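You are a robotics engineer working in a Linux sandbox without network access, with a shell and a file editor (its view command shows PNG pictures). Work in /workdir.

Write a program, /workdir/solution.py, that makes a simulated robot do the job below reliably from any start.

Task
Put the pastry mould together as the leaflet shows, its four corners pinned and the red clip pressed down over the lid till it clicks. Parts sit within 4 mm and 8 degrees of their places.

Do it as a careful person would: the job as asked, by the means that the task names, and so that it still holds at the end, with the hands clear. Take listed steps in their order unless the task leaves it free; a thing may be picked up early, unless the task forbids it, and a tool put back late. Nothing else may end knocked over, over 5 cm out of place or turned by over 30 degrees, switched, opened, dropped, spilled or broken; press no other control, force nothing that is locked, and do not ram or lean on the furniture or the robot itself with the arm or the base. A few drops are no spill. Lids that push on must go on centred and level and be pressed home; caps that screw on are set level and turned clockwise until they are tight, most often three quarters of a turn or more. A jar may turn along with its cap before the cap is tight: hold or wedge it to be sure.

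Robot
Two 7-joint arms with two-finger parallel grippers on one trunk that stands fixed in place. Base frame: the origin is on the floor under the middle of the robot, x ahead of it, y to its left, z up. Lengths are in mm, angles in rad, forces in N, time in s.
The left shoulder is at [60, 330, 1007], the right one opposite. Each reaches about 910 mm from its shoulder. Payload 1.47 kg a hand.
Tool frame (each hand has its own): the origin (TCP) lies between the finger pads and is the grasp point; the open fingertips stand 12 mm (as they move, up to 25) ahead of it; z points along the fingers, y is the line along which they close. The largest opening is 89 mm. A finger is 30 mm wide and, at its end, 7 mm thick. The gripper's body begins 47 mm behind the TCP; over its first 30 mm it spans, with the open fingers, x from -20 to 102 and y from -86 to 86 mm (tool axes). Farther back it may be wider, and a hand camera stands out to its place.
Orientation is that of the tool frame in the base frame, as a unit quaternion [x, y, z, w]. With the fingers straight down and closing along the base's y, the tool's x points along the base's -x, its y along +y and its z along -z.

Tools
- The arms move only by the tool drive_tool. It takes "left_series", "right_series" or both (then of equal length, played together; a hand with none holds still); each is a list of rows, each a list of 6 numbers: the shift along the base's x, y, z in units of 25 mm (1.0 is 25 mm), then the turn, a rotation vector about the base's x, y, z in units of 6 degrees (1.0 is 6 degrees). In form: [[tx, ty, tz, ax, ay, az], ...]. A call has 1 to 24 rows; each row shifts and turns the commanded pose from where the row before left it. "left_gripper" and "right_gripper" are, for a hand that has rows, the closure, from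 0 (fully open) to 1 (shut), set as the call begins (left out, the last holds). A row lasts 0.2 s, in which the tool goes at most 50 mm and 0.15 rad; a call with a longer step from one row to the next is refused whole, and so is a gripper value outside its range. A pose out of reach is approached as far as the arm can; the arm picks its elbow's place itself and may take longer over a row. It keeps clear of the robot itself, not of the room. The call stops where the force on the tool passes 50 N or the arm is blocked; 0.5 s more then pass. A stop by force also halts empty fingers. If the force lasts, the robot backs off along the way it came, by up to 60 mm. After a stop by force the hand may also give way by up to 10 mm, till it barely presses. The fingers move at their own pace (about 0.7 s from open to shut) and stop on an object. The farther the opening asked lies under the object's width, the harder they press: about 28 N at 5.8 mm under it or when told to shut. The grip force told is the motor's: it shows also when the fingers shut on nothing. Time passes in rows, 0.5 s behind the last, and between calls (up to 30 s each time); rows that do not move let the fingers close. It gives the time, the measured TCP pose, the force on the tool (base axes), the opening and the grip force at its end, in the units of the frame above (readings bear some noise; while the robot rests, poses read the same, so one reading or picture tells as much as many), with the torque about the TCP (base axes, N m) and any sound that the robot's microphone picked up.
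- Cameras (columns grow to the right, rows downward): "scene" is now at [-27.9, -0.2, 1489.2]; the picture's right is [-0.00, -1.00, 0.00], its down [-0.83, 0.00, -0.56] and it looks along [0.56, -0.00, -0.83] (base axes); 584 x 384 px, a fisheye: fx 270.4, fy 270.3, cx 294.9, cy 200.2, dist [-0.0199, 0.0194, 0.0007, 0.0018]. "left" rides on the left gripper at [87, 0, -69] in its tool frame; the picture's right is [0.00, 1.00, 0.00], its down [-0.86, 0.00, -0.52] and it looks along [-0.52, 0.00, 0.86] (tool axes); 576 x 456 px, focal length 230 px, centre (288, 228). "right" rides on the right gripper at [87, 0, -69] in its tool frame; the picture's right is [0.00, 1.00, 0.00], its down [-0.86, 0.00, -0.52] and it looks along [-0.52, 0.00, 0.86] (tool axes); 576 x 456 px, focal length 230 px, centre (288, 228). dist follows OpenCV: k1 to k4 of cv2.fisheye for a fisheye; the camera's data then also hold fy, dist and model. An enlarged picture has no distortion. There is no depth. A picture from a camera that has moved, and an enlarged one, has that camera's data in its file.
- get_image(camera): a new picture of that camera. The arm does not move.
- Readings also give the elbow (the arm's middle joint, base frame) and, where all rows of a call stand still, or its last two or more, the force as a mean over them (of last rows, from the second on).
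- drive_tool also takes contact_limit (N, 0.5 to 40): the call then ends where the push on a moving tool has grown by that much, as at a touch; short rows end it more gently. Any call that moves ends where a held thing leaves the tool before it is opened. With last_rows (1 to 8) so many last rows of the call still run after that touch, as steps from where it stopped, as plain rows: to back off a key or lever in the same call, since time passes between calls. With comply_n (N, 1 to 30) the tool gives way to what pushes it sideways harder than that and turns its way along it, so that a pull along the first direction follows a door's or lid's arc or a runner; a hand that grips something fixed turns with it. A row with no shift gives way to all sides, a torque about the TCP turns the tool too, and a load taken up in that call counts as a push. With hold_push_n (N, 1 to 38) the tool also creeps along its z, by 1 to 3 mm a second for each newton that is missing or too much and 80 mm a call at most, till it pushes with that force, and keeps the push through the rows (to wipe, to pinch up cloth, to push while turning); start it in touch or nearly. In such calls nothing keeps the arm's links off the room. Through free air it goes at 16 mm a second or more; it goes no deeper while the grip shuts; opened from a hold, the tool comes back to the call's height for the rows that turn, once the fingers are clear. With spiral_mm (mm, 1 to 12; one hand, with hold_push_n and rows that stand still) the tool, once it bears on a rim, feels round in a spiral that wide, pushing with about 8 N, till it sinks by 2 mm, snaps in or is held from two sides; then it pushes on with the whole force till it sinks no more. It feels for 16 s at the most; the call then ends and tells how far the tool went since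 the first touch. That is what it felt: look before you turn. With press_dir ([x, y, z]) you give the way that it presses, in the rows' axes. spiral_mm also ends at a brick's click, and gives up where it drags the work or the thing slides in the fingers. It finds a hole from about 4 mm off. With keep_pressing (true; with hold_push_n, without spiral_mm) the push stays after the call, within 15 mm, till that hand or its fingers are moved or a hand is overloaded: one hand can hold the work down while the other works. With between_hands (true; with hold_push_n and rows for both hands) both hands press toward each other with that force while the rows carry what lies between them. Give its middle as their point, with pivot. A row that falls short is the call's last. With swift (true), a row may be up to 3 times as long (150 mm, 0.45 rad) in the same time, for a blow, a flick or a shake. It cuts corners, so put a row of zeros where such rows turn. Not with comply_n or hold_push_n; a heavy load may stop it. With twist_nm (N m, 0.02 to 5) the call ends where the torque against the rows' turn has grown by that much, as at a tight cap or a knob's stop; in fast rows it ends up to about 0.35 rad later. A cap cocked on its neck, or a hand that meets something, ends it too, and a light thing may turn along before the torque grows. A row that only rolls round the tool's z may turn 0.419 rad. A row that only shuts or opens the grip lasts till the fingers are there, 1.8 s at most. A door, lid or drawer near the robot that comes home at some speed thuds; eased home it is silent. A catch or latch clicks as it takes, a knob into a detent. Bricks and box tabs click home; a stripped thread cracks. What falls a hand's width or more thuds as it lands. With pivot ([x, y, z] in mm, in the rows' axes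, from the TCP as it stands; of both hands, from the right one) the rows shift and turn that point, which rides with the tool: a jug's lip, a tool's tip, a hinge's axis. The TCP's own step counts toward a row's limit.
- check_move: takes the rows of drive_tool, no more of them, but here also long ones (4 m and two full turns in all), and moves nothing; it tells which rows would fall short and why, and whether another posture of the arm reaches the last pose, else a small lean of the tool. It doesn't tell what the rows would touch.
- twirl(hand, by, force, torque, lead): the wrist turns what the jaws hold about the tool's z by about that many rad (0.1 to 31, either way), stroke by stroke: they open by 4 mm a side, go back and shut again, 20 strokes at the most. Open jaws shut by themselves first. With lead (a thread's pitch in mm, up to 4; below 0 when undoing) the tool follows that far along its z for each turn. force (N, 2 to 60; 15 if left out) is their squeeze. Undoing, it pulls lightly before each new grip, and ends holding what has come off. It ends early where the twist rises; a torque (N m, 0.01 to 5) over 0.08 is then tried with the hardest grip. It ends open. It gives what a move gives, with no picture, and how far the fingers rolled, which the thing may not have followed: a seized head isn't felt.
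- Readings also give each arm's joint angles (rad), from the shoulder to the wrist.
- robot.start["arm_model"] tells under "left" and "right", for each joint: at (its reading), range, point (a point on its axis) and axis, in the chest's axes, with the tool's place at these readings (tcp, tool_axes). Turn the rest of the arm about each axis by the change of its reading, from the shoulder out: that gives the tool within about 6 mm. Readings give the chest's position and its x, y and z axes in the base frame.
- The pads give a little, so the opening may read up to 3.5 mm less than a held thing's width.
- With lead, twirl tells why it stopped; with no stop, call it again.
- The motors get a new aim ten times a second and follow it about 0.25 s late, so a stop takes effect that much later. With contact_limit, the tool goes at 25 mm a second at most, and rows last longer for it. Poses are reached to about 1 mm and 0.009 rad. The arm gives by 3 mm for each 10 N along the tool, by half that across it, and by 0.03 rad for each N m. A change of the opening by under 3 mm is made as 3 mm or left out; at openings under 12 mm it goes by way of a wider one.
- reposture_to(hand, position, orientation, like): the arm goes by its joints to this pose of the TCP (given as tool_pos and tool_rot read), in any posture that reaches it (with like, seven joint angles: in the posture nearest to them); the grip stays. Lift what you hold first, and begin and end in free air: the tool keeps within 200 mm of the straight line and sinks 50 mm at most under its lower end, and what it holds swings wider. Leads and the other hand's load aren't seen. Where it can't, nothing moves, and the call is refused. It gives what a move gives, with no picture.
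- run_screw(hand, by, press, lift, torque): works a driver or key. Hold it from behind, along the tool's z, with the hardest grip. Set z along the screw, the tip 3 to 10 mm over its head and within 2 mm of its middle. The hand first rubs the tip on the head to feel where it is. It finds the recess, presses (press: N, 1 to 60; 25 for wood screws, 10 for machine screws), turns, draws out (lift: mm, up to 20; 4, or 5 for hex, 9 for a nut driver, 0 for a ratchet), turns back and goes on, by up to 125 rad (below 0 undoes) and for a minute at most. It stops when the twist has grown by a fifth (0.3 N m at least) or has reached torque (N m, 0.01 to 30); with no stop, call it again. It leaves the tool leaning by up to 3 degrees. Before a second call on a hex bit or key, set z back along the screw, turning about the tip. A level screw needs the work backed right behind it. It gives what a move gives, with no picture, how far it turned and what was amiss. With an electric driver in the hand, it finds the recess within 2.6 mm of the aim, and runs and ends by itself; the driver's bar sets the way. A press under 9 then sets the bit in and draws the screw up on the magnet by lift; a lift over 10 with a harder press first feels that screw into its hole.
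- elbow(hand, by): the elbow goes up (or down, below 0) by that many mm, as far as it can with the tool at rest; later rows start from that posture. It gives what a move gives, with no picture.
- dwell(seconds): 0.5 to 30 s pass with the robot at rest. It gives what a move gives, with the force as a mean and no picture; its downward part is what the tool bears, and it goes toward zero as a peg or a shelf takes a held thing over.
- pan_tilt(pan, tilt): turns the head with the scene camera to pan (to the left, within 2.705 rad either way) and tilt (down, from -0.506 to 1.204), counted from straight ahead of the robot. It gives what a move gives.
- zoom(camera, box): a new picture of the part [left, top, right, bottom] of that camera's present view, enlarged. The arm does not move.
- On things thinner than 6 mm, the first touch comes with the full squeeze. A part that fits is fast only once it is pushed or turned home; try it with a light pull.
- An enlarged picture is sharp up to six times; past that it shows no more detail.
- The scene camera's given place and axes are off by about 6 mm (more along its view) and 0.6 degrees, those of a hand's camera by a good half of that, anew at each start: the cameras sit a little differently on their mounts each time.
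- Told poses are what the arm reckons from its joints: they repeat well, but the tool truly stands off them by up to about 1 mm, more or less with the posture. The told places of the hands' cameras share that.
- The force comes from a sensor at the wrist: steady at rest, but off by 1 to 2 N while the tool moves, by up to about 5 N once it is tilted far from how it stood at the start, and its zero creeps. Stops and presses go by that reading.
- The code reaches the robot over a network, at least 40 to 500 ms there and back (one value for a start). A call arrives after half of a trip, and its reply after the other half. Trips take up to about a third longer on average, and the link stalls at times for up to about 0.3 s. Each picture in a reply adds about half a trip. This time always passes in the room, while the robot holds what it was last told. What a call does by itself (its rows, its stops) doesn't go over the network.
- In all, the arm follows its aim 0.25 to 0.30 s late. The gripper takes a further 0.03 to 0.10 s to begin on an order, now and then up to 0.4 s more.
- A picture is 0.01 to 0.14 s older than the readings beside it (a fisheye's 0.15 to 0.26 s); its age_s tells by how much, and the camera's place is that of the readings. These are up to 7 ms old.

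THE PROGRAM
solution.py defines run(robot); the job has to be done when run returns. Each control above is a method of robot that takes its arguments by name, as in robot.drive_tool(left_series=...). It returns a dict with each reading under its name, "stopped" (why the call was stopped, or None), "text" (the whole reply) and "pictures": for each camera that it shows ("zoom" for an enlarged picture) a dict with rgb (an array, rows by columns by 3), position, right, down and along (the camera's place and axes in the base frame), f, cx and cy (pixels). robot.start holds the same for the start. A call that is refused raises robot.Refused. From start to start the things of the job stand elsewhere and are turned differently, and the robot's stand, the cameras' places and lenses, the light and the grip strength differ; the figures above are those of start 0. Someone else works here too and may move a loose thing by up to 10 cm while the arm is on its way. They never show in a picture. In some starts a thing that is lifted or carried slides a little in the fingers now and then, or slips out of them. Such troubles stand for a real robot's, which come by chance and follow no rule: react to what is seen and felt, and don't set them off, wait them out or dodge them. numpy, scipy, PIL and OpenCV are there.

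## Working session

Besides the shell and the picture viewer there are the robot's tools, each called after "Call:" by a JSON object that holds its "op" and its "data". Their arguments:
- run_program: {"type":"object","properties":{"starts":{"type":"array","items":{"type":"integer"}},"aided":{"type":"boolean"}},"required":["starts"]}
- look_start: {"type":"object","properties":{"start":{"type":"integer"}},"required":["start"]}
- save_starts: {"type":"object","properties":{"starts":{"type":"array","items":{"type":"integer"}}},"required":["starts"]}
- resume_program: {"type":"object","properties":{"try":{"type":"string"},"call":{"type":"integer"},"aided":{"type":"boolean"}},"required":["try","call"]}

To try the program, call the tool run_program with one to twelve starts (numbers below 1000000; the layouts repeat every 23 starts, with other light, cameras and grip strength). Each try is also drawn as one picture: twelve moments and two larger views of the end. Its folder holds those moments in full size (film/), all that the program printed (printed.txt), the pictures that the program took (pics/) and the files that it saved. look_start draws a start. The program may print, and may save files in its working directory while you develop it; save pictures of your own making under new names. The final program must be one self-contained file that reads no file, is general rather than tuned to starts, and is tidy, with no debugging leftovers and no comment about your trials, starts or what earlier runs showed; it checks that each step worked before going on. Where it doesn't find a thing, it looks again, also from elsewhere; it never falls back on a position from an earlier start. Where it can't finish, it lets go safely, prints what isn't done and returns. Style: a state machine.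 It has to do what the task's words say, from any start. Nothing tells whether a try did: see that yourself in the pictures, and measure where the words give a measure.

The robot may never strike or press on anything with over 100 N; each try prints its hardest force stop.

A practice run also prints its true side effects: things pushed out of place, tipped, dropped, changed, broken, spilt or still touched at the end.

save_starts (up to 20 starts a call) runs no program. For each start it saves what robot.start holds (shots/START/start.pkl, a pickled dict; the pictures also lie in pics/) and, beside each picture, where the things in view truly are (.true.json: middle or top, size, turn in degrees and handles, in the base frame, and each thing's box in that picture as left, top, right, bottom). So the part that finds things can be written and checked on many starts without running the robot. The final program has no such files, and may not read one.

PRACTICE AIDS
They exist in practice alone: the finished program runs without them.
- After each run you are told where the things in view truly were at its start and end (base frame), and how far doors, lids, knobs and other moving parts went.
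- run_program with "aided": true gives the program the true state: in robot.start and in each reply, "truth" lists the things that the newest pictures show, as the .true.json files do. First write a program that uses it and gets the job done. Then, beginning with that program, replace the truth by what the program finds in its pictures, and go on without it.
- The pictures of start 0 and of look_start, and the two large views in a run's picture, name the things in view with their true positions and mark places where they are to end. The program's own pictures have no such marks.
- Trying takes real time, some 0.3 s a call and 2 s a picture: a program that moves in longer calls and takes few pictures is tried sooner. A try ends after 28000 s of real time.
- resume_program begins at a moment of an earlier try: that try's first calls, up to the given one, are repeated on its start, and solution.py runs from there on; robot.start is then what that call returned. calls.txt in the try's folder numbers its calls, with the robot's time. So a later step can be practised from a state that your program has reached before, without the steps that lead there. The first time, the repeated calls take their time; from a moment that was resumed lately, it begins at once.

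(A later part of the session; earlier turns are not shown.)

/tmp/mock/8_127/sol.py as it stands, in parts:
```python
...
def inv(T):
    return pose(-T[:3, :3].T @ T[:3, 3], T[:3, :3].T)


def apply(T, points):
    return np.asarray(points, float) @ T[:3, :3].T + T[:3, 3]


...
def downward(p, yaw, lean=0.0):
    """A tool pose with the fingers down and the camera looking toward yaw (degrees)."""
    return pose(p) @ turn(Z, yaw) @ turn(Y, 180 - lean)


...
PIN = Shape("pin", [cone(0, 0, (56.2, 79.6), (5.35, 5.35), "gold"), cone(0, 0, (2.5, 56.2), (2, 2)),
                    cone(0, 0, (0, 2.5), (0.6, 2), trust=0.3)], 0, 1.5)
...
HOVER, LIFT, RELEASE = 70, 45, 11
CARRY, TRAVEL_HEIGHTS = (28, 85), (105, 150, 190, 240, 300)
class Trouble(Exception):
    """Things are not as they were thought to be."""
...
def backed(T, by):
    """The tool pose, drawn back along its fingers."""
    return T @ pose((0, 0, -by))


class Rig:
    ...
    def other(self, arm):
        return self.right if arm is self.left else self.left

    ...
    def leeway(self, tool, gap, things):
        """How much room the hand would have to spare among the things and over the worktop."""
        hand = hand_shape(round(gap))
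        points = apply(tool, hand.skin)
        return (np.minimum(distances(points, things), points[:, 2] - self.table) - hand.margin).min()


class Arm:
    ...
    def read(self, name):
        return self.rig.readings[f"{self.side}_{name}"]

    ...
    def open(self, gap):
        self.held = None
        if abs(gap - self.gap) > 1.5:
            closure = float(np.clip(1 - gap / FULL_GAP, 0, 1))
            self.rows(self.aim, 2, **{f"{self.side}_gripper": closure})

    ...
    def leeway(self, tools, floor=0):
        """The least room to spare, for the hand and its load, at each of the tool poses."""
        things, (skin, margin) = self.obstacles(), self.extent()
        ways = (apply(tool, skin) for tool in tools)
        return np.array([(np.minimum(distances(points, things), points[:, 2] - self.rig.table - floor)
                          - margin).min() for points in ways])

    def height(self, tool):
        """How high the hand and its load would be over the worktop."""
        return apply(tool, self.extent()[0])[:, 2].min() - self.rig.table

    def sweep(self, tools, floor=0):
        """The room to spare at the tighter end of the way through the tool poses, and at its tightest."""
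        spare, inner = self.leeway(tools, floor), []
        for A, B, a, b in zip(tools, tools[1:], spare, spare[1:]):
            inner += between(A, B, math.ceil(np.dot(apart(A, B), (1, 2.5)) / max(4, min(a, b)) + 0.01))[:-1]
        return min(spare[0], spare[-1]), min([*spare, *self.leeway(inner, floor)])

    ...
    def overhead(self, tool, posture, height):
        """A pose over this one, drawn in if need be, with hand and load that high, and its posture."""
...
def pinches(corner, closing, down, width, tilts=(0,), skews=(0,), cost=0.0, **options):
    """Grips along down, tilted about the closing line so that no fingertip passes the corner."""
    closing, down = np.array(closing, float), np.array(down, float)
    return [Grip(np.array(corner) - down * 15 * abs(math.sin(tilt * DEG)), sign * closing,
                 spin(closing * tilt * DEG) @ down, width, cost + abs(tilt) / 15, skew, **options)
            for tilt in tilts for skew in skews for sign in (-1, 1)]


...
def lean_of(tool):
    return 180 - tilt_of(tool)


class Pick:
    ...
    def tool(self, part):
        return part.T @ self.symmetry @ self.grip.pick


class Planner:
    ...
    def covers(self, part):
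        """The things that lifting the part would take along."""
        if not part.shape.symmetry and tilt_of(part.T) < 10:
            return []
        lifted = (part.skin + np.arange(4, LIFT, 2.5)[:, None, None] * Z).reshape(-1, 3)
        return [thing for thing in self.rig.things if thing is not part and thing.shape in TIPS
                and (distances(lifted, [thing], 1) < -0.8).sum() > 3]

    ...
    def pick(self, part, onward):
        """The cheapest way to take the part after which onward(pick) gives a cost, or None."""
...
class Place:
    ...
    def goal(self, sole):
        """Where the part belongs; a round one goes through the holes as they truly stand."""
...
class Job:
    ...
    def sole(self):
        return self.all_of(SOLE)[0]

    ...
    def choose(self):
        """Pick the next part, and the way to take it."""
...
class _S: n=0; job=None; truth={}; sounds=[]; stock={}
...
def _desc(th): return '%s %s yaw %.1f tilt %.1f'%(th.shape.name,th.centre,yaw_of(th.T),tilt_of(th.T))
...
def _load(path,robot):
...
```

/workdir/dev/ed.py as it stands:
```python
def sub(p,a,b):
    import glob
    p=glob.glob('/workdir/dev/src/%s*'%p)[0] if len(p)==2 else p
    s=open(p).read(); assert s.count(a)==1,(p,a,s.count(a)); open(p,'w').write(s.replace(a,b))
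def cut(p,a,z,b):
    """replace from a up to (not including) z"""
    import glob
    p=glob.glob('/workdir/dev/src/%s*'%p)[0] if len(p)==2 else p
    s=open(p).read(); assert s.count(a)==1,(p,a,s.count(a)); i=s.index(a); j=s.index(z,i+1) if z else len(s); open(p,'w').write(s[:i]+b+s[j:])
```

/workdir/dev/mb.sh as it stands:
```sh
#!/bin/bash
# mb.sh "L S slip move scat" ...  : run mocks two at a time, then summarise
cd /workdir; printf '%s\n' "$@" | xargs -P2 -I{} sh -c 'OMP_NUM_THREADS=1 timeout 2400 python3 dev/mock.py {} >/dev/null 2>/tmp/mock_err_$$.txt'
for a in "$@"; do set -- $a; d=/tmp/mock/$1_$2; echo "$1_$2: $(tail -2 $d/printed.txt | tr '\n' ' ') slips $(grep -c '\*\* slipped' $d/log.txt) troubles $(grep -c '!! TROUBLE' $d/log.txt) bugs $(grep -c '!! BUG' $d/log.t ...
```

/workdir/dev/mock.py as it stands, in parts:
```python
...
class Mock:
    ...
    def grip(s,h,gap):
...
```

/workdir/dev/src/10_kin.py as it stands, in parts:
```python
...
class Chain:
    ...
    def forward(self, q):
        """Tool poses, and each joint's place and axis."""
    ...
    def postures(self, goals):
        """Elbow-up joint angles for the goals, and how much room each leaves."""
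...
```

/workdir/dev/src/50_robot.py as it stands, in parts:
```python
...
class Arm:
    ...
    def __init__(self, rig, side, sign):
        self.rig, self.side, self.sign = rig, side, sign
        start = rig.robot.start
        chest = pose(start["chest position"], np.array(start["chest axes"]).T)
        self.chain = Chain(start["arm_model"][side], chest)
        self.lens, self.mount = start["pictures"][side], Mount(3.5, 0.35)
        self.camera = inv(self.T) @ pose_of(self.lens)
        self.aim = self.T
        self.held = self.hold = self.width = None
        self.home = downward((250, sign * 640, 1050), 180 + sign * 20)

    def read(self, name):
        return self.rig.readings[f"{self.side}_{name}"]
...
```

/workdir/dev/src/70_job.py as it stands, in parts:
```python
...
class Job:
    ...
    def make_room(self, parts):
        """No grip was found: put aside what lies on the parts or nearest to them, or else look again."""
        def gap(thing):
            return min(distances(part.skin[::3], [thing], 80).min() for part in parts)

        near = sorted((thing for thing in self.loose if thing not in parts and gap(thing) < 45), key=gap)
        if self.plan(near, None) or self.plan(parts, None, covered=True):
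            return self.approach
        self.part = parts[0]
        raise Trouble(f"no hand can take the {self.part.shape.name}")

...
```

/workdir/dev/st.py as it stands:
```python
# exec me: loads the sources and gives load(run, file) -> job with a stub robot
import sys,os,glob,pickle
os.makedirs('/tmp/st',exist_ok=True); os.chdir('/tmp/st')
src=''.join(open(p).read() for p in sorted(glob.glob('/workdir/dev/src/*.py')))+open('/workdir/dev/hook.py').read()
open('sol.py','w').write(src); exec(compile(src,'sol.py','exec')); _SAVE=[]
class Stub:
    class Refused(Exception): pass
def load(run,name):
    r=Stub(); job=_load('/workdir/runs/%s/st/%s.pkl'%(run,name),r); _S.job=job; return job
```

```bash
cd /workdir; cat dev/src/60_plan.py
```

```text
# ---------------------------------------------------------------- grips and plans

class Grip:
    """A way to hold a part.

    T is the tool's pose in the part's frame once it holds. pick is the pose in which it shuts:
    with a skew, the part turns into line as the fingers close. With feel, the fingertips find
    their depth by touch.
    """

    def __init__(self, tip, closing, approach, width, cost, skew=0, feel=False, spare=(22, 12, 7)):
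        at_tip = frame(tip, closing, approach)
        self.T = backed(at_tip, tip_ahead(width))
        pivot = 0 if feel else 10
        self.pick = backed(backed(at_tip, pivot) @ turn(X, skew), tip_ahead(width) - pivot)
        self.width, self.skew, self.feel = width, skew, feel
        self.cost = cost + (abs(skew) / 10) ** 1.3 * 1.5
        self.gaps = [min(width + more, FULL_GAP) for more in spare]


def pinches(corner, closing, down, width, tilts=(0,), skews=(0,), cost=0.0, **options):
    """Grips along down, tilted about the closing line so that no fingertip passes the corner."""
    closing, down = np.array(closing, float), np.array(down, float)
    return [Grip(np.array(corner) - down * 15 * abs(math.sin(tilt * DEG)), sign * closing,
                 spin(closing * tilt * DEG) @ down, width, cost + abs(tilt) / 15, skew, **options)
            for tilt in tilts for skew in skews for sign in (-1, 1)]


def round_grips(width, rows):
    """Grips on a round part: tilt from its axis, then height and depth of a pad's leading corner."""
    grips = []
    for tilt, height, depth in rows:
        approach = spin(-Y * tilt * DEG) @ -Z
        tip = np.array([depth, 0, height]) - 15 * unit(np.cross(approach, Y)) * np.sign(90 - tilt)
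        grips += [Grip(tip, sign * Y, approach, width, tilt / 12, spare=(20, 12, 7)) for sign in (-1, 1)]
    return grips


def wall_grips(shape, offsets):
    """A standing wall is taken by its top edge, a lying one by the flange of its foot or by a knuckle."""
    grips = []
    for x in offsets:
        grips += pinches((x, 0, 45), Y, -Z, 3, (0, 15, -15, 30, -30), (0, 10, -10, 20, -20), abs(x) / 30)
        for side in (-1, 1):
            grips += pinches((x, side * 2.2, 1.5), Z, -side * Y, 3, skews=(0, 10, -10, 18, -18, 26, -26),
                             cost=4 + abs(x) / 20, feel=True, spare=(12,))
    for (x, y, z), side, depth in itertools.product(HOLES[shape], (-1, 1), (3.7, 1.5)):
        grips += pinches((x + np.sign(x) * 9.3, y - side * depth, z), Z, -side * Y, 17.2,
                         (0, np.sign(x) * side * 4.5 * depth), (0, 10, -10), 8 + abs(x) / 20 - depth / 2,
                         spare=(14, 9))
    return grips


GRIPS = {
    SOLE: [grip for x in (0, 15, -15) for grip in
           pinches((x, 0, 7.5), Y, -Z, 53, (0, 7, -7), cost=abs(x) / 8, feel=True, spare=(13,))],
    LONG: wall_grips(LONG, (0, 25, -25, 50, -50)),
    SHORT: wall_grips(SHORT, (0, 8, -8)) + [
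        grip for side in (-1, 1) for depth in (3.5, 2) for grip in
        pinches((0, -side * depth, 22), X, -side * Y, 66, (0, 15, -15, 30, -30), cost=5 - depth / 2,
                spare=(16, 10))],
    PIN: round_grips(11, [(0, 62, 15), (15, 67, 12), (45, 72, 4.3)])
    + pinches((-2.2, 0, 27), Y, -X, 4, cost=5, feel=True, spare=(16, 10))
    + pinches((-3.8, 0, 68), Y, -X, 10.7, cost=3, spare=(16, 10, 6)),
    LID: pinches((0, 0, 11), Y, -Z, 10.8, (0, 12, -12, 24, -24), (0, 12, -12))
    + [grip for x in (-20, 20) for grip in pinches((x, 0, 12), Y, -Z, 10.8, (0, 2 * x), cost=2)]
    + pinches((0, 0, 10.5), X, -Z, 63.4, (0, 12, -12, 22, -22), cost=1, spare=(16, 10))
    + [grip for x in (0, 30, -30, 60, -60) for grip in
       pinches((x, 0, 5.3), Y, Z, 63.6, (0, 15, -15, 30, -30), (0, 8, -8), 4 + abs(x) / 20, spare=(14, 9))
       + pinches((x, 0, 4), Y, -Z, 74, (0, 15, -15, 30, -30), cost=5 + abs(x) / 20, spare=(14, 9))]
    + [grip for side in (-1, 1) for x in (0, 45, -45) for grip in
       pinches((x, side * 30.6, 5), Y, Z, 2.2, skews=(0, 12, -12), cost=7 + abs(x) / 20, spare=(12, 8))
       + pinches((x, side * 22, 4.5), Z, -side * Y, 9, (0, 20, -20), cost=5 + abs(x) / 20)]
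    + [grip for end in (-1, 1) for grip in pinches((end * 72, 0, 4.5), Z, -end * X, 9, (0, 20, -20), cost=8)],
    CLIP: pinches((0, 0, 92), Y, -Z, 27.6, (0, 12, -12))
    + pinches((0, 0, 92), X, -Z, 14, (0, 12, -12), cost=2)
    + [grip for end in (-1, 1) for grip in
       pinches((4, end * 51, 35), Y, X, 3, (0, 20, -20), cost=4)
       + pinches((0, end * 51, 25), Y, Z, 3, (0, 20, -20, 40, -40), cost=4)
       + pinches((0, end * 51, 25), X, Z, 16, (0, 20, -20, 40, -40), cost=4)
       + pinches((0, end * 38, 45), X, -end * Y, 16, (0, 20, -20, 40, -40), cost=4)],
    CHIMNEY: round_grips(26.5, [(0, 21, 15), (18, 28, 12), (42, 35.5, 10.5), (50, 38, 10.5)])
    + pinches((0, 0, 11), Y, Z, 14.6, (0, 20, -20), cost=3) + pinches((6, 0, -4.5), Y, X, 14.6, cost=3)
    + pinches((8, 0, 21), Y, X, 26.5, (0, 20, -20), cost=3, spare=(20, 12, 7))
    + pinches((8, 0, 18), Z, X, 36, cost=5, spare=(16, 9)),
}


def symmetries(shape):
    return [turn(Z, a) for a in range(0, 360, shape.symmetry or 15)]


def closest(T, shape, to):
    """Of the poses in which the shape looks as it does in T, the one that is turned least from to."""
    return min((T @ symmetry for symmetry in symmetries(shape)), key=lambda option: apart(option, to)[1])


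def strain(arm, tools):
    """What each row of tool poses costs the arm; infinite where it cannot pass through them."""
    tools = np.array(tools)
    q, room = arm.chain.postures(tools.reshape(-1, 4, 4))
    q, room = q.reshape(*tools.shape[:2], 7), room.reshape(tools.shape[:2]).min(1)
    smooth = np.abs(q - q[:, :1]).max((1, 2)) < 1.0
    return np.where((room > 0.025) & smooth, 8 * np.maximum(0, 0.3 - room), np.inf)


def lean_of(tool):
    return 180 - tilt_of(tool)


class Pick:
    """How an arm is to take a part that lies as T says."""

    def __init__(self, arm, grip, symmetry, cost):
        self.arm, self.grip, self.symmetry, self.cost = arm, grip, symmetry, cost
        self.gap = grip.gaps[0]

    def tool(self, part):
        return part.T @ self.symmetry @ self.grip.pick


class Planner:
    """Finds grips, places and meetings that are in reach and clear of everything."""

    def __init__(self, rig):
        self.rig = rig
        self.failed = []

    def covers(self, part):
        """The things that lifting the part would take along."""
        if not part.shape.symmetry and tilt_of(part.T) < 10:
            return []
        lifted = (part.skin + np.arange(4, LIFT, 2.5)[:, None, None] * Z).reshape(-1, 3)
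        return [thing for thing in self.rig.things if thing is not part and thing.shape in TIPS
                and (distances(lifted, [thing], 1) < -0.8).sum() > 3]

    def fits(self, tool, gap, part, things, spare, depths=(0, 12, 30, HOVER)):
        """Whether the open hand can come in along its fingers to this pose at the part."""
        firm = [thing for thing in things if thing.shape in BASES or thing is part]
        loose = [thing for thing in things if thing not in firm]
        hand = hand_shape(round(gap))
        for depth in depths:
            points = apply(backed(tool, depth), hand.skin)
            if ((distances(points, loose) - hand.margin).min() < spare
                    or self.rig.leeway(backed(tool, depth), gap, firm) < 0):
                return False
        return True

    def opening(self, pick, part, spare):
        """The widest of the grip's openings with which the part can be taken, or None."""
        grip, tool, things = pick.grip, pick.tool(part), self.rig.things
        others = [thing for thing in things if thing is not part]
        if self.rig.leeway(tool, grip.width, others) < 0:
            return None
        if grip.skew:
            points = apply(tool @ inv(grip.T), part.shape.skin)
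            bases = [thing for thing in others if thing.shape in BASES]
            if min(distances(points, bases).min(), points[:, 2].min() - self.rig.table) < -3:
                return None
        if grip.feel:
            tool = backed(tool, 3.5)
        return next((gap for gap in grip.gaps if self.fits(tool, gap, part, things, spare)), None)

    def picks(self, part):
        """The ways in which an arm can reach the part, the cheapest first."""
        picks = [Pick(arm, grip, symmetry, grip.cost) for arm in self.rig.arms
                 for grip in GRIPS[part.shape] for symmetry in symmetries(part.shape)
                 if np.linalg.norm(part.centre - arm.chain.shoulder) < 920]
        picks = [pick for pick in picks if lean_of(pick.tool(part)) < 53]
        for arm in self.rig.arms:
            own = [pick for pick in picks if pick.arm is arm]
            tools = [pick.tool(part) for pick in own]
            rows = [(T, backed(T, HOVER), shifted(T, LIFT * Z)) for T in tools]
            for pick, tool, cost in zip(own, tools, strain(arm, rows) if own else ()):
                pick.cost += cost + lean_of(tool) / 30 + 0.4 * abs(tool[0, 0])
                pick.cost += 3 * sum(np.linalg.norm(tool[:3, 2:] * (60, 1) - T[:3, 2:] * (60, 1)) < 10
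                                     for T in self.failed)
        return sorted((pick for pick in picks if pick.cost < np.inf), key=lambda pick: pick.cost)

    def place(self, arm, part, hold, width, goals, rise=60):
        """The cheapest (cost, pose) among the goals at which the arm can set the part down, or None."""
        poses = [goal @ symmetry for goal in goals for symmetry in symmetries(part.shape)]
        tools = [T @ inv(hold) for T in poses]
        keep = [k for k, tool in enumerate(tools) if lean_of(tool) < 53]
        if not keep:
            return None
        costs = strain(arm, [(tools[k], shifted(tools[k], rise * Z), backed(tools[k], HOVER)) for k in keep])
        costs += [lean_of(tools[k]) / 15 + abs(tools[k][0, 0]) + max(0, -tools[k][0, 0]) for k in keep]
        if part is arm.held and part.shape is SOLE:
            costs += [apart(arm.T, tools[k])[1] / 45 for k in keep]
        others = [thing for thing in self.rig.things if thing is not part]
        for spare in (3, 0.5):
            for index in np.argsort(costs)[:np.isfinite(costs).sum()][:40]:
                tool = tools[keep[index]]
                if (self.rig.leeway(tool, width, others) > -0.5
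                        and self.fits(tool, min(width + RELEASE, FULL_GAP), None, others, spare, (0, 15))):
                    return costs[index], poses[keep[index]]
        return None

    def meeting_points(self, part):
        """Points in reach of both hands, low over worktop that is as bare as can be, the best first."""
        rig = self.rig
        points = np.array(list(itertools.product(range(360, 621, 20), range(-320, 321, 20), [rig.table])))
        others = [thing for thing in rig.things if thing is not part and thing.shape not in BOARDS]
        far = np.max([np.linalg.norm((points - arm.chain.shoulder)[:, :2], axis=1) for arm in rig.arms], 0)
        cost = (4 * rig.hazard(points, part) + ramp(rig.worktop.clearance(points, others), 150, 0)
                + ramp(far, 600, 800) + np.linalg.norm(points - part.centre, axis=1) / 600)
        chosen = []
        for height in (105, 105, 140, 190, 240):
            chosen.append(points[cost.argmin()] + height * Z)
            cost[np.linalg.norm(points - points[cost.argmin()], axis=1) < 70] += 1
        return chosen + [np.array([430, 0, rig.table + 260])]

    def meeting(self, giver, part, hold, width, goals):
        """Where the part can pass to the other hand for its goal: (giver's tool pose, taker's grip)."""
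        taker, options = self.rig.other(giver), []
        if part.shape is SOLE:
            return None
        giving = [Thing(hand_shape(round(width + RELEASE)), inv(hold))]
        leaving = [Thing(giving[0].shape, backed(inv(hold), 25))]
        for grip in sorted(GRIPS[part.shape], key=lambda grip: grip.cost):
            if grip.skew or grip.feel or len(options) >= 4:
                continue
            hand = hand_shape(round(grip.gaps[0]))
            apart_by = min(distances(apply(backed(grip.T, depth), hand.skin), giving + leaving).min()
                           for depth in (0, 25, 50))
            if apart_by > 7 and self.place(taker, part, inv(grip.T), grip.width, goals):
                options.append((grip, grip.cost + 3 * max(0, 1 - apart_by / 35)))
        trials = []
        for (grip, cost), yaw, tip in itertools.product(options, range(0, 360, 20), (0, 20, -20)):
            one, two = inv(hold)[:3, 2], grip.T[:3, 2]
            down = unit(one + two + 0.1 * np.cross(one, grip.T[:3, 1]))
            T = downward((0, 0, 0), yaw) @ turn(X, tip) @ inv(frame(part.shape.centre, one - two, down))
            if giver.sign * (T[:3, :3] @ (two - one))[1] > 0.3 * np.linalg.norm(two - one):
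                trials.append((T, grip, cost + abs(tip) / 20))
        others = [thing for thing in self.rig.things if thing is not part]
        for point in self.meeting_points(part) if trials else ():
            gives = [shifted(T, point) @ inv(hold) for T, _, _ in trials]
            takes = [shifted(T, point) @ grip.T for T, grip, _ in trials]
            costs = (strain(giver, [(T, backed(T, HOVER)) for T in gives])
                     + strain(taker, [(T, backed(T, HOVER)) for T in takes]) + [cost for _, _, cost in trials])
            for k in np.argsort(costs)[:np.isfinite(costs).sum()]:
                if self.can_meet(giver, gives[k], takes[k], apply(gives[k] @ hold, part.shape.skin), others):
                    return gives[k], trials[k][1]
        return None

    def can_meet(self, giver, give, take, load, things):
        """Whether the arms at these tool poses, and the load's points, keep clear of each other and the things."""
        limbs = [arm.limbs(arm.chain.postures([T])[0][0]) for arm, T in ((giver, give), (self.rig.other(giver), take))]
        skins = [np.concatenate([limb.skin for limb in pair]) for pair in limbs]
        return (distances(skins[0], limbs[1], 80).min() > 60
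                and distances(np.concatenate([*skins, load]), things).min() > 25
                and min(self.rig.leeway(T, FULL_GAP, things) for T in (give, take)) > 25)

    def pick(self, part, onward):
        """The cheapest way to take the part after which onward(pick) gives a cost, or None."""
        picks, known, best = self.picks(part), {}, None
        for spare, penalty in ((4, 0), (1.2, 3)):
            for pick in picks:
                if best and pick.cost + penalty >= best[0] - 0.5:
                    break
                key = (pick.arm.side, pick.grip.T.tobytes())
                if known.get(key, 0) is None:
                    continue
                gap = self.opening(pick, part, spare)
                if gap is None:
                    continue
                if key not in known:
                    known[key] = onward(pick)
                if known[key] is not None:
                    cost = pick.cost + penalty + known[key] + (pick.grip.gaps[0] - gap) / 8
                    if not best or cost < best[0]:
                        best = cost, pick, gap
        if not best:
            return None
        best[1].gap = best[2]
        return best[1]
```

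```bash
cd /workdir; grep -E '^  plan|TROUBLE' /tmp/mock/19_128/log.txt | tail -28 | cut -c1-150; cat > /tmp/t1.py <<'EOF'
exec(open('/workdir/dev/st.py').read())
r=Stub(); job=_load('/tmp/mock/19_128/st/234_recover.pkl',r); _S.job=job
arm=job.rig.right; goal=backed(job.pick.tool(job.part),HOVER)
print('aim',arm.aim[:3,3],lean_of(arm.aim),arm.q,'goal',goal[:3,3],lean_of(goal))
posture=arm.chain.postures([goal])[0][0]; print(posture, arm.leeway([arm.aim,goal]),arm.height(arm.aim),arm.height(goal))
for h in TRAVEL_HEIGHTS:
    a=arm.overhead(arm.aim,arm.q,h); b=arm.overhead(goal,posture,h)
    print(h,a and a[0][:3,3],b and b[0][:3,3])
    if a and b:
        count = math.ceil(np.abs(a[1]-b[1]).max() / 0.1) + 2
        print(arm.sweep(arm.chain.forward(np.linspace(a[1], b[1], count))[0], 70))
EOF
OMP_NUM_THREADS=1 python3 /tmp/t1.py; cat dev/src/10_kin.py
```

```text
  plan pin [617.5 -48.5 791.8] yaw 0.0 tilt 0.0 left w 11 gap 31 skew 0 feel False lean 0 cost 0.0 aside False 0.7s
!! TROUBLE the pin slipped out of the left hand
  plan pin [362.9 255.  743. ] yaw -12.2 tilt 90.0 right w 11 gap 31 skew 0 feel False lean 45 cost 5.5 aside False 0.3s
!! TROUBLE the right arm finds no clear way
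  plan pin [362.8 255.1 743.1] yaw 168.0 tilt 90.0 right w 11 gap 31 skew 0 feel False lean 45 cost 8.5 aside False 0.3s
!! TROUBLE the right arm finds no clear way
  plan pin [362.8 255.1 743.1] yaw 167.9 tilt 90.0 right w 11 gap 31 skew 0 feel False lean 45 cost 11.5 aside False 0.2s
!! TROUBLE the right arm finds no clear way
  plan pin [362.8 255.1 743.1] yaw 167.9 tilt 90.0 right w 11 gap 31 skew 0 feel False lean 45 cost 14.5 aside False 0.3s
!! TROUBLE the right arm finds no clear way
  plan pin [362.8 255.1 743.1] yaw 168.0 tilt 90.0 right w 11 gap 31 skew 0 feel False lean 45 cost 17.5 aside False 0.3s
!! TROUBLE the right arm finds no clear way
  plan pin [362.8 255.1 743.1] yaw 167.9 tilt 90.0 right w 11 gap 31 skew 0 feel False lean 45 cost 20.5 aside False 0.3s
!! TROUBLE the right arm finds no clear way
  plan pin [362.9 255.1 743.1] yaw 167.9 tilt 90.0 right w 11 gap 31 skew 0 feel False lean 45 cost 23.5 aside False 0.3s
!! TROUBLE the right arm finds no clear way
  plan pin [362.8 255.1 743.1] yaw 168.0 tilt 90.0 right w 11 gap 31 skew 0 feel False lean 45 cost 26.5 aside False 0.3s
!! TROUBLE the right arm finds no clear way
  plan pin [362.8 255.1 743.1] yaw 167.9 tilt 90.0 right w 11 gap 31 skew 0 feel False lean 45 cost 29.5 aside False 0.3s
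!! TROUBLE the right arm finds no clear way
  plan pin [362.8 255.1 743.1] yaw 167.9 tilt 90.0 right w 11 gap 31 skew 0 feel False lean 45 cost 32.5 aside False 0.3s
!! TROUBLE the right arm finds no clear way
  plan pin [362.8 255.1 743.1] yaw 168.0 tilt 90.0 right w 11 gap 31 skew 0 feel False lean 45 cost 35.5 aside False 0.2s
!! TROUBLE the right arm finds no clear way
  plan pin [362.8 255.1 743.1] yaw 167.9 tilt 90.0 right w 11 gap 31 skew 0 feel False lean 45 cost 38.5 aside False 0.3s
!! TROUBLE the right arm finds no clear way
  plan pin [362.8 255.1 743.1] yaw 167.9 tilt 90.0 right w 11 gap 31 skew 0 feel False lean 45 cost 41.5 aside False 0.3s
!! TROUBLE the right arm finds no clear way
aim [352.4 238.2 892.3] 7.000000000466656 [1.1 0.8 0.  1.1 0.  1.4 0. ] goal [276.  273.8 816.7] 45.00081337431652
[ 1.5  0.8 -0.   1.4 -0.9  1.2  2.1] [ 34.  -39.3] 127.76624871004879 50.52410840689197
105 [352.4 238.2 892.3] [276.  273.8 871.2]
(np.float64(-67.20381899380075), np.float64(-67.20381899380075))
150 [352.4 238.2 914.6] [259.3 227.  916.2]
(np.float64(-64.97589077343142), np.float64(-64.97589077343142))
190 [352.4 238.2 954.6] None
240 [ 352.4  238.2 1004.6] None
300 [ 332.7  200.  1064.6] None
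# ---------------------------------------------------------------- arm kinematics

class Chain:
    """One arm's kinematics, for many postures at once."""

    def __init__(self, model, chest):
        self.rest = np.array(model["at"])
        self.low, self.high = np.array(model["range"]).T
        self.points = apply(chest, model["point"])
        self.axes = unit(np.array(model["axis"]) @ chest[:3, :3].T)
        tool = Rotation.from_matrix(np.array(model["tool_axes"]).T).as_matrix()
        self.tool = chest @ pose(model["tcp"], tool)
        self.shoulder = self.points[0]
        self.cross = [np.cross(np.eye(3), axis) for axis in self.axes]

    def forward(self, q):
        """Tool poses, and each joint's place and axis."""
        rot, shift = np.tile(np.eye(3), (len(q), 1, 1)), np.zeros((len(q), 3))
        points, axes = [], []
        for j, K in enumerate(self.cross):
            points.append(rot @ self.points[j] + shift)
            axes.append(rot @ self.axes[j])
            a = (q[:, j] - self.rest[j])[:, None, None]
            rot = rot @ (np.eye(3) + np.sin(a) * K + (1 - np.cos(a)) * (K @ K))
            shift = points[-1] - rot @ self.points[j]
        T = np.tile(np.eye(4), (len(q), 1, 1))
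        T[:, :3, :3], T[:, :3, 3] = rot, shift
        return T @ self.tool, np.stack(points, 1), np.stack(axes, 1)

    def solve(self, goals, q, steps, ease=0.0):
        """Least-motion steps toward the goals; ease draws the elbow up on the way."""
        q = np.array(q, float)
        for step in range(steps + 1):
            T, points, axes = self.forward(q)
            error = np.hstack([(goals[:, :3, 3] - T[:, :3, 3]) / 300,
                               rotvec(goals[:, :3, :3] @ T[:, :3, :3].transpose(0, 2, 1))])
            if step == steps:
                return q, np.linalg.norm(error, axis=1) * 300
            J = np.concatenate([np.cross(axes, T[:, None, :3, 3] - points) / 300, axes], 2)
            Jt = J.transpose(0, 2, 1)
            wish = np.zeros_like(q)
            if step < steps - 5:
                wish[:, 2] = -ease * q[:, 2]
            rest = error[..., None] - Jt @ wish[..., None]
            dq = wish + (J @ np.linalg.solve(Jt @ J + 4e-4 * np.eye(6), rest))[..., 0]
            q += dq / np.maximum(1, np.abs(dq).max(1, keepdims=True) / 0.35)
            q[:, :6] = np.clip(q[:, :6], self.low[:6], self.high[:6])

    def postures(self, goals):
        """Elbow-up joint angles for the goals, and how much room each leaves."""
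        goals = np.asarray(goals)
        way = goals[:, :3, 3] - 200 * goals[:, :3, 2] - self.shoulder
        q = np.tile([0, 0.2, 0, 1.6, 0, 1.4, 0], (len(goals), 1))
        q[:, 0] = np.arctan2(way[:, 1], way[:, 0]) * np.sign(self.axes[0, 2])
        T, _, axes = self.forward(q)
        off = Rotation.from_matrix(goals[:, :3, :3] @ T[:, :3, :3].transpose(0, 2, 1)).as_quat()
        q[:, 6] = 2 * np.arctan2((off[:, :3] * axes[:, 6]).sum(1), off[:, 3])
        q, miss = self.solve(goals, q, 30, ease=0.6)
        q[:, 6] = (q[:, 6] + math.pi) % (2 * math.pi) - math.pi
        return q, self.room(q, miss)

    def onward(self, start, goals):
        """The joint angles in which straight moves from start end, and how much room each leaves."""
        q, miss = self.solve(np.asarray(goals), np.tile(start, (len(goals), 1)), 15)
        return q, self.room(q, miss)

    def room(self, q, miss):
        """The least distance (rad) to a joint's stop or to the stretched arm; below 0 if out of reach."""
        stops = np.minimum(q - self.low, self.high - q).min(1)
        return np.where(miss < 0.7, np.minimum(stops, q[:, 3] - 0.45), -1.0)
```

```bash
cd /workdir; cat > /tmp/e.py <<'EOF'
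exec(open('/workdir/dev/ed.py').read())
sub('50','''        self.home = downward((250, sign * 640, 1050), 180 + sign * 20)
''','''        self.home = downward((250, sign * 640, 1050), 180 + sign * 20)
        self.parked = self.limbs(self.chain.postures([self.home])[0][0])
''')
sub('60','''        grip, tool, things = pick.grip, pick.tool(part), self.rig.things
''','''        grip, tool, things = pick.grip, pick.tool(part), self.rig.things + self.rig.other(pick.arm).parked
''')
sub('60','''                pick.cost += cost + lean_of(tool) / 30 + 0.4 * abs(tool[0, 0])
                pick.cost += 3 * sum(np.linalg.norm(tool[:3, 2:] * (60, 1) - T[:3, 2:] * (60, 1)) < 10
                                     for T in self.failed)
''','''                failures = sum(np.linalg.norm((tool - T)[:3, 2:] * (60, 1)) < 10 for T in self.failed)
                pick.cost += cost + lean_of(tool) / 30 + 0.4 * abs(tool[0, 0]) + (0, 3, np.inf)[min(failures, 2)]
''')
sub('60','''        others = [thing for thing in self.rig.things if thing is not part]
        for spare in (3, 0.5):''','''        others = [thing for thing in self.rig.things if thing is not part] + self.rig.other(arm).parked
        for spare in (3, 0.5):''')
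sub('60','''        limbs = [arm.limbs(arm.chain.postures([T])[0][0]) for arm, T in ((giver, give), (self.rig.other(giver), take))]
''','''        arms = giver, self.rig.other(giver)
        limbs = [arm.limbs(arm.chain.postures([T])[0][0]) for arm, T in zip(arms, (give, take))]
''')
sub('70','''        self.part = parts[0]
        raise Trouble(f"no hand can take''','''        self.part, self.planner.failed = parts[0], []
        raise Trouble(f"no hand can take''')
EOF
python3 /tmp/e.py; cat > /tmp/t1.py <<'EOF'
exec(open('/workdir/dev/st.py').read())
import time
for run,st in (('19_128','234_recover'),('7_126','378_recover'),('2_125',None)):
    if st is None: st=sorted([f[:-4] for f in os.listdir('/tmp/mock/%s/st'%run) if 'choose' in f],key=lambda s:int(s.split('_')[0]))[-3]
    r=Stub(); job=_load('/tmp/mock/%s/st/%s.pkl'%(run,st),r); _S.job=job
    for a in job.rig.arms: a.parked=a.limbs(a.chain.postures([a.home])[0][0])
    job.planner.failed=[]; job.attempts.clear(); t=time.time()
    try:
        s=job.choose(); p=job.pick; print(run,st,s.__name__,_desc(job.part),p.arm.side,p.grip.width,lean_of(p.tool(job.part)),p.cost,job.is_aside,time.time()-t)
    except Trouble as e: print(run,st,e,[_desc(t) for t in job.loose],_desc(job.sole),time.time()-t)
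EOF
OMP_NUM_THREADS=1 python3 /tmp/t1.py; cat dev/src/20_shapes.py | sed -n 1,140p
```

```text
19_128 234_recover g pin [617.5 -93.7 791.8] yaw 0.0 tilt 0.0 right 11 0.016246152863033103 0.0005415544769869532 False 0.48993873596191406
7_126 378_recover g pin [ 666.2 -182.1  791.8] yaw -0.0 tilt 0.0 right 11 0.009602263084758533 0.00032007720383011055 False 3.319563627243042
2_125 565_choose no hand can take the pin ['lid [ 747.5 -295.   761.4] yaw 90.0 tilt 0.1', 'clip [ 604.  -380.1  803.1] yaw 90.0 tilt 0.0', 'chimney [ 569.1 -260.1  767.9] yaw -0.0 tilt 0.0', 'chimney [ 770.  -174.7  770. ] yaw -0.0 tilt 0.0', 'pin [382.9 -47.9 783.9] yaw -128.2 tilt 141.3'] sole [400.   20.1 743.9] yaw 90.0 tilt 0.0 2.032299757003784
# ---------------------------------------------------------------- shapes

COLOURS = ("wood", "green", "red", "gold", "black", "steel", "white")


class Solid:
    """A box, or a cone about its z axis. trust says how well its edges show in pictures."""

    def __init__(self, T, half, colour, trust, radii=None, bores=()):
        self.T, self.half = T, np.array(half, float)
        self.colour, self.trust, self.radii, self.bores = colour, trust, radii, bores
        self.inner = COLOURS.index(colour) if colour in ("green", "red", "black") and trust == 1 else -1

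    def edges(self, step):
        """Rows of point, tangent and the normals of the two faces that meet there."""
        rows = []
        if self.radii is None:
            for a, s, t in itertools.product(range(3), (-1, 1), (-1, 1)):
                along, one, two = np.eye(3)[a], s * np.eye(3)[a - 1], t * np.eye(3)[a - 2]
                for u in spread(self.half[a], step * max(1, self.half[a] / 25) ** 0.6):
                    rows.append([u * along + (one + two) * self.half, along, one, two])
        else:
            rims = [(-1, self.radii[0], 1), (1, self.radii[1], 1)]
            for end, radius, outer in rims + [(end, radius, 0) for end, radius in self.bores]:
                for a in np.linspace(0, 2 * math.pi, max(12, int(7 * radius / step)), False):
                    out = np.array([math.cos(a), math.sin(a), 0])
                    rows.append([out * radius + end * self.half * Z, np.cross(Z, out), end * Z,
                                 out if outer else end * Z])
        rows = np.array(rows) @ self.T[:3, :3].T
        rows[:, 0] += self.T[:3, 3]
        return rows

    def flanks(self, eye, step):
        """Rows of point, tangent and outward way on a cone's two outlines, as seen from the eye."""
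        eye = apply(inv(self.T), eye)
        slope = (self.radii[1] - self.radii[0]) / (2 * self.half[2])
        ratio = (np.mean(self.radii) + slope * eye[2]) / (math.hypot(eye[0], eye[1]) + 1e-9)
        if abs(ratio) >= 1:
            return np.zeros((0, 3, 3))
        z = spread(self.half[2], step)[:, None]
        rows = []
        for side in (-1, 1):
            a = math.atan2(eye[1], eye[0]) + side * math.acos(ratio)
            out = np.array([math.cos(a), math.sin(a), 0])
            points = out * (np.mean(self.radii) + slope * z) + z * Z
            rows.append(np.stack(np.broadcast_arrays(points, unit(Z + slope * out), out), 1))
        rows = np.concatenate(rows) @ self.T[:3, :3].T
        rows[:, 0] += self.T[:3, 3]
        return rows

    def faces(self, step):
        """Rows of point and normal, well inside the faces."""
        rows = []
        if self.radii is None:
            for a, s in itertools.product(range(3), (-1, 1)):
                out, one, two = s * np.eye(3)[a], np.eye(3)[a - 1], np.eye(3)[a - 2]
                wide = step * max(1, min(self.half[a - 1], self.half[a - 2]) / 8) ** 0.7
                rows += [[out * self.half + u * one + v * two, out]
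                         for u in spread(self.half[a - 1], wide) for v in spread(self.half[a - 2], wide)]
        else:
            for a in np.linspace(0, 2 * math.pi, max(8, int(6.3 * self.radii[0] / step)), False):
                out = np.array([math.cos(a), math.sin(a), 0])
                rows += [[out * np.mean(self.radii) + z * Z, out] for z in spread(self.half[2], step)]
                rows += [[out * (r - 1.3) + end * self.half * Z, end * Z]
                         for end, r in zip((-1, 1), self.radii)]
        rows = np.array(rows) @ self.T[:3, :3].T
        rows[:, 0] += self.T[:3, 3]
        return rows

    def skin(self, step):
        """Points all over the surface."""
        lines = [np.linspace(-h, h, int(2 * h / step) + 2) for h in self.half]
        if self.radii is None:
            grid = np.stack(np.meshgrid(*lines), -1).reshape(-1, 3)
            return apply(self.T, grid[(np.abs(grid) > self.half - 1e-6).any(1)])
        a = np.linspace(0, 2 * math.pi, max(8, int(6.3 * max(self.radii) / step)), False)
        radii = np.linspace(*self.radii, len(lines[2]))
        return apply(self.T, [[r * math.cos(b), r * math.sin(b), z]
                              for z, r in zip(lines[2], radii) for b in a])


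def spread(half, step):
    n = max(1, round(2 * half / step))
    return (np.arange(n) + 0.5) / n * 2 * half - half


def box(x, y, z, colour=None, trust=1.0, T=np.eye(4)):
    spans = np.array([(-s, s) if np.isscalar(s) else s for s in (x, y, z)], float)
    return Solid(T @ pose(spans.mean(1)), np.abs(spans[:, 1] - spans[:, 0]) / 2, colour, trust)


def cone(x, y, z, radii, colour=None, trust=1.0, bores=()):
    return Solid(pose((x, y, np.mean(z))), (min(radii), min(radii), (z[1] - z[0]) / 2),
                 colour, trust, radii, bores)


class Bulk:
    """Solids in one frame, for tests of sight and of clearance."""

    def __init__(self, placed, count=None):
        frames = [inv(T @ solid.T) for shape, T in placed for solid in shape.solids[:count]]
        solids = [solid for shape, _ in placed for solid in shape.solids[:count]]
        self.into = np.array(frames).reshape(-1, 4, 4)
        self.half = np.array([solid.half for solid in solids]).reshape(-1, 1, 3)
        self.round = np.array([solid.radii is not None for solid in solids], bool)[:, None]

    def local(self, points):
        return points @ self.into[:, :3, :3].transpose(0, 2, 1) + self.into[:, None, :3, 3]

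    def hides(self, points, eye, margin=-0.2):
        p = self.local(points)
        way = self.local(eye[None]) - p + 1e-9
        half = self.half + margin
        one, two = (-half - p) / way, (half - p) / way
        enter, leave = np.minimum(one, two).max(2), np.maximum(one, two).min(2)
        a, b = (way[..., :2] ** 2).sum(2), (way[..., :2] * p[..., :2]).sum(2)
        root = np.sqrt(np.maximum(b * b - a * ((p[..., :2] ** 2).sum(2) - half[..., 0] ** 2), 0))
        enter = np.where(self.round, np.maximum(enter, (-b - root) / a), enter)
        leave = np.where(self.round, np.minimum(leave, (-b + root) / a), leave)
        return ((leave < 1) & (leave > np.maximum(enter, 0))).any(0)

    def distance(self, points):
        """Each point's distance from the nearest solid, below zero inside one."""
        p = self.local(points)
        out = np.abs(p) - self.half
        radial = np.hypot(p[..., 0], p[..., 1]) - self.half[..., 0]
        out[..., 0] = np.where(self.round, radial, out[..., 0])
        out[..., 1] = np.where(self.round, -1e3, out[..., 1])
        return (np.linalg.norm(np.maximum(out, 0), axis=2) + np.minimum(out.max(2), 0)).min(0, initial=1e3)


class Edges:
    """Points on edges. inner names the colour that has to end at the edge, where that is sure."""

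    def __init__(self, rows, weight, inner):
        self.rows, self.weight, self.inner = rows, weight, inner
        self.points, self.tangents, self.outward = rows[:, 0], rows[:, 1], rows[:, 2]

    def only(self, keep):
        return Edges(self.rows[keep], self.weight[keep], self.inner[keep])
```

```bash
cd /workdir; cat > /tmp/e.py <<'EOF'
exec(open('/workdir/dev/ed.py').read())
sub('60','''    + pinches((-3.8, 0, 68), Y, -X, 10.7, cost=3, spare=(16, 10, 6)),''','''    + pinches((-3.8, 0, 68), Y, -X, 10.7, cost=3, spare=(16, 10, 6))
    + pinches((0, 0, 24), Y, Z, 4, (0, 25, -25, 50, -50), cost=7, spare=(12, 8)),''')
EOF
python3 /tmp/e.py; OMP_NUM_THREADS=1 python3 /tmp/t1.py; cat > /tmp/t2.py <<'EOF'
exec(open('/workdir/dev/st.py').read())
r=Stub(); job=_load('/tmp/mock/2_125/st/565_choose.pkl',r); _S.job=job
for a in job.rig.arms: a.parked=a.limbs(a.chain.postures([a.home])[0][0])
p=[t for t in job.loose if t.shape is PIN][0]
print(apply(inv(job.sole.T)@p.T,[(0,0,0),(0,0,80)]), job.planner.covers(p))
EOF
python3 /tmp/t2.py
```

```text
19_128 234_recover g pin [617.5 -93.7 791.8] yaw 0.0 tilt 0.0 right 11 0.016246152863033103 0.0005415544769869532 False 0.5906524658203125
7_126 378_recover g pin [ 666.2 -182.1  791.8] yaw -0.0 tilt 0.0 right 11 0.009602263084758533 0.00032007720383011055 False 5.008020401000977
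2_125 565_choose no hand can take the pin ['lid [ 747.5 -295.   761.4] yaw 90.0 tilt 0.1', 'clip [ 604.  -380.1  803.1] yaw 90.0 tilt 0.0', 'chimney [ 569.1 -260.1  767.9] yaw -0.0 tilt 0.0', 'chimney [ 770.  -174.7  770. ] yaw -0.0 tilt 0.0', 'pin [382.9 -47.9 783.9] yaw -128.2 tilt 141.3'] sole [400.   20.1 743.9] yaw 90.0 tilt 0.0 15.149863004684448
[[-87.5  32.5  77.1]
 [-48.2   1.6  14.7]] []
```

```bash
cd /workdir; cat > /tmp/e.py <<'EOF'
exec(open('/workdir/dev/ed.py').read())
sub('60','''pinches((0, 0, 24), Y, Z, 4, (0, 25, -25, 50, -50), cost=7, spare=(12, 8)),''','''pinches((-16, 0, 30), Y, -X, 4, (45, -45), cost=5, spare=(12, 8)),''')
EOF
python3 /tmp/e.py; OMP_NUM_THREADS=1 python3 /tmp/t1.py
```

```text
19_128 234_recover g pin [617.5 -93.7 791.8] yaw 0.0 tilt 0.0 right 11 0.016246152863033103 0.0005415544769869532 False 0.6261947154998779
7_126 378_recover g pin [ 666.2 -182.1  791.8] yaw -0.0 tilt 0.0 right 11 0.009602263084758533 0.00032007720383011055 False 4.3941004276275635
2_125 565_choose no hand can take the pin ['lid [ 747.5 -295.   761.4] yaw 90.0 tilt 0.1', 'clip [ 604.  -380.1  803.1] yaw 90.0 tilt 0.0', 'chimney [ 569.1 -260.1  767.9] yaw -0.0 tilt 0.0', 'chimney [ 770.  -174.7  770. ] yaw -0.0 tilt 0.0', 'pin [382.9 -47.9 783.9] yaw -128.2 tilt 141.3'] sole [400.   20.1 743.9] yaw 90.0 tilt 0.0 4.36663293838501
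```

```bash
cd /workdir; cat > /tmp/e.py <<'EOF'
exec(open('/workdir/dev/ed.py').read())
sub('60','''
    + pinches((-16, 0, 30), Y, -X, 4, (45, -45), cost=5, spare=(12, 8)),''',',')
EOF
python3 /tmp/e.py; grep -n "PIN: round" -A3 dev/src/60_plan.py; sed -n 1,30p dev/mock.py | cut -c1-200; (SOLEMOVE=0.02 dev/mb.sh "1 122 0.01" "4 123 0.01"; ONLY=PIN MAXSLIP=3 dev/mb.sh "7 126 0.05" "19 128 0.05") > /tmp/mb2.txt 2>&1 &
sleep 1; cat /tmp/bash_jobs.1000/ea0ba6f09567/stdout | tail -5
```

```text
62:    PIN: round_grips(11, [(0, 62, 15), (15, 67, 12), (45, 72, 4.3)])
63-    + pinches((-2.2, 0, 27), Y, -X, 4, cost=5, feel=True, spare=(16, 10))
64-    + pinches((-3.8, 0, 68), Y, -X, 10.7, cost=3, spare=(16, 10, 6)),
65-    LID: pinches((0, 0, 11), Y, -Z, 10.8, (0, 12, -12, 24, -24), (0, 12, -12))
# offline stand-in: mock.py layout seed [slip rate] [move rate] [scatter] -> /tmp/mock/L_S/
import sys,os,glob,pickle,random,time,traceback
os.environ['OMP_NUM_THREADS']='1'
L,SEED=int(sys.argv[1]),int(sys.argv[2]); SLIP,MOVE,SCAT=(list(map(float,sys.argv[3:]))+[0,0,0])[:3]
D='/tmp/mock/%d_%d'%(L,SEED); os.makedirs(D,exist_ok=True); os.chdir(D)
src=''.join(open(p).read() for p in sorted(glob.glob('/workdir/dev/src/*.py')))+open('/workdir/dev/hook.py').read()+(open('/workdir/dev/drop.py').read() if os.environ.get('DROP') else '')
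open('sol.py','w').write(src); exec(compile(src,'sol.py','exec')); cv2.setNumThreads(1)
rnd=np.random.default_rng(SEED); exec(open('/workdir/dev/phys.py').read())
ONLY=[globals()[n] for n in os.environ.get('ONLY','').split(',') if n]; MAXSLIP=int(os.environ.get('MAXSLIP',4))
RGB=dict(wood=(215,165,110),green=(70,115,75),red=(190,35,30),gold=(200,150,30),black=(35,35,44),steel=(200,196,192),white=(240,236,232))
def render(T,f,cx,cy,size,things,near):
    W,H=size; v,u=np.indices((H,W),np.float32); d=np.dstack([(u-cx)/f,(v-cy)/f,np.ones_like(u)])@T[:3,:3].T.astype('f4'); o=T[:3,3]
    z=np.where(d[...,2]<-.01,(740-o[2])/np.minimum(d[...,2],-.01),1e5); p=o+z[...,None]*d
    on=(p[...,0]>near)&(p[...,0]<1060)&(p[...,1]>-540)&(p[...,1]<850)
    im=np.where(on[...,None],np.float32(RGB['wood']),np.float32((60,30,25))); z=np.where(on,z,1e5)
    for th in things:
        sh=th.shape; sol=list(sh.solids)+[m for m in getattr(sh,'drawn',[]) if m not in sh.solids and m.radii]
        base=next((s.colour for s in sh.solids if s.colour),'black') if sh is not PIN else 'steel'
        if sh is LEAFLET: sol=[box(210,1,(0,282),'white',0,turn(X,-20))]
        for s in sol:
            M=th.T@s.T; h=s.half.copy()
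            if s.radii: h[:2]=max(s.radii)
            q=apply(inv(T)@M,h*np.array(list(itertools.product((-1,1),repeat=3))))
            if q[:,2].min()<3: continue
            px=q[:,:2]/q[:,2:]*f+(cx,cy); a=np.maximum(px.min(0),0).astype(int); b=np.minimum(px.max(0)+2,size).astype(int)
            if (b<=a).any(): continue
            sl=np.s_[a[1]:b[1],a[0]:b[0]]; e=apply(inv(M),o).astype('f4'); w=d[sl]@M[:3,:3].astype('f4')+1e-9
            t1,t2=(-h-e)/w,(h-e)/w; lo=np.minimum(t1,t2); t,t9=lo.max(2),np.maximum(t1,t2).min(2); n=np.eye(3)[lo.argmax(2)]; dark=1
            if s.radii:
                k=(s.radii[1]-s.radii[0])/(2*h[2]); r0=np.mean(s.radii)+k*e[2]
6_124: The mould is put together. MOCK seated 12/12 calls 469 228s  slips 2 troubles 2 bugs 0 coll 3 wrong 0 reach 0 follow 1/1 drop 0
2_125: Not done: pin, lid, clip, chimney, chimney MOCK seated 7/12 calls 584 333s  slips 5 troubles 19 bugs 0 coll 2 wrong 0 reach 0 follow 0/0 drop 0
7_126: Not done: pin, pin, pin, pin, lid, clip, chimney, chimney MOCK seated 4/12 calls 500 313s  slips 5 troubles 14 bugs 0 coll 2 wrong 1 reach 0 follow 0/0 drop 0
8_127: Not done: pin, lid, clip, chimney, chimney MOCK seated 7/12 calls 604 365s  slips 5 troubles 8 bugs 0 coll 4 wrong 0 reach 0 follow 0/0 drop 0
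19_128: Not done: pin, pin, pin, pin, lid, clip, chimney, chimney MOCK seated 4/12 calls 412 285s  slips 1 troubles 14 bugs 0 coll 2 wrong 0 reach 0 follow 0/0 drop 0
```

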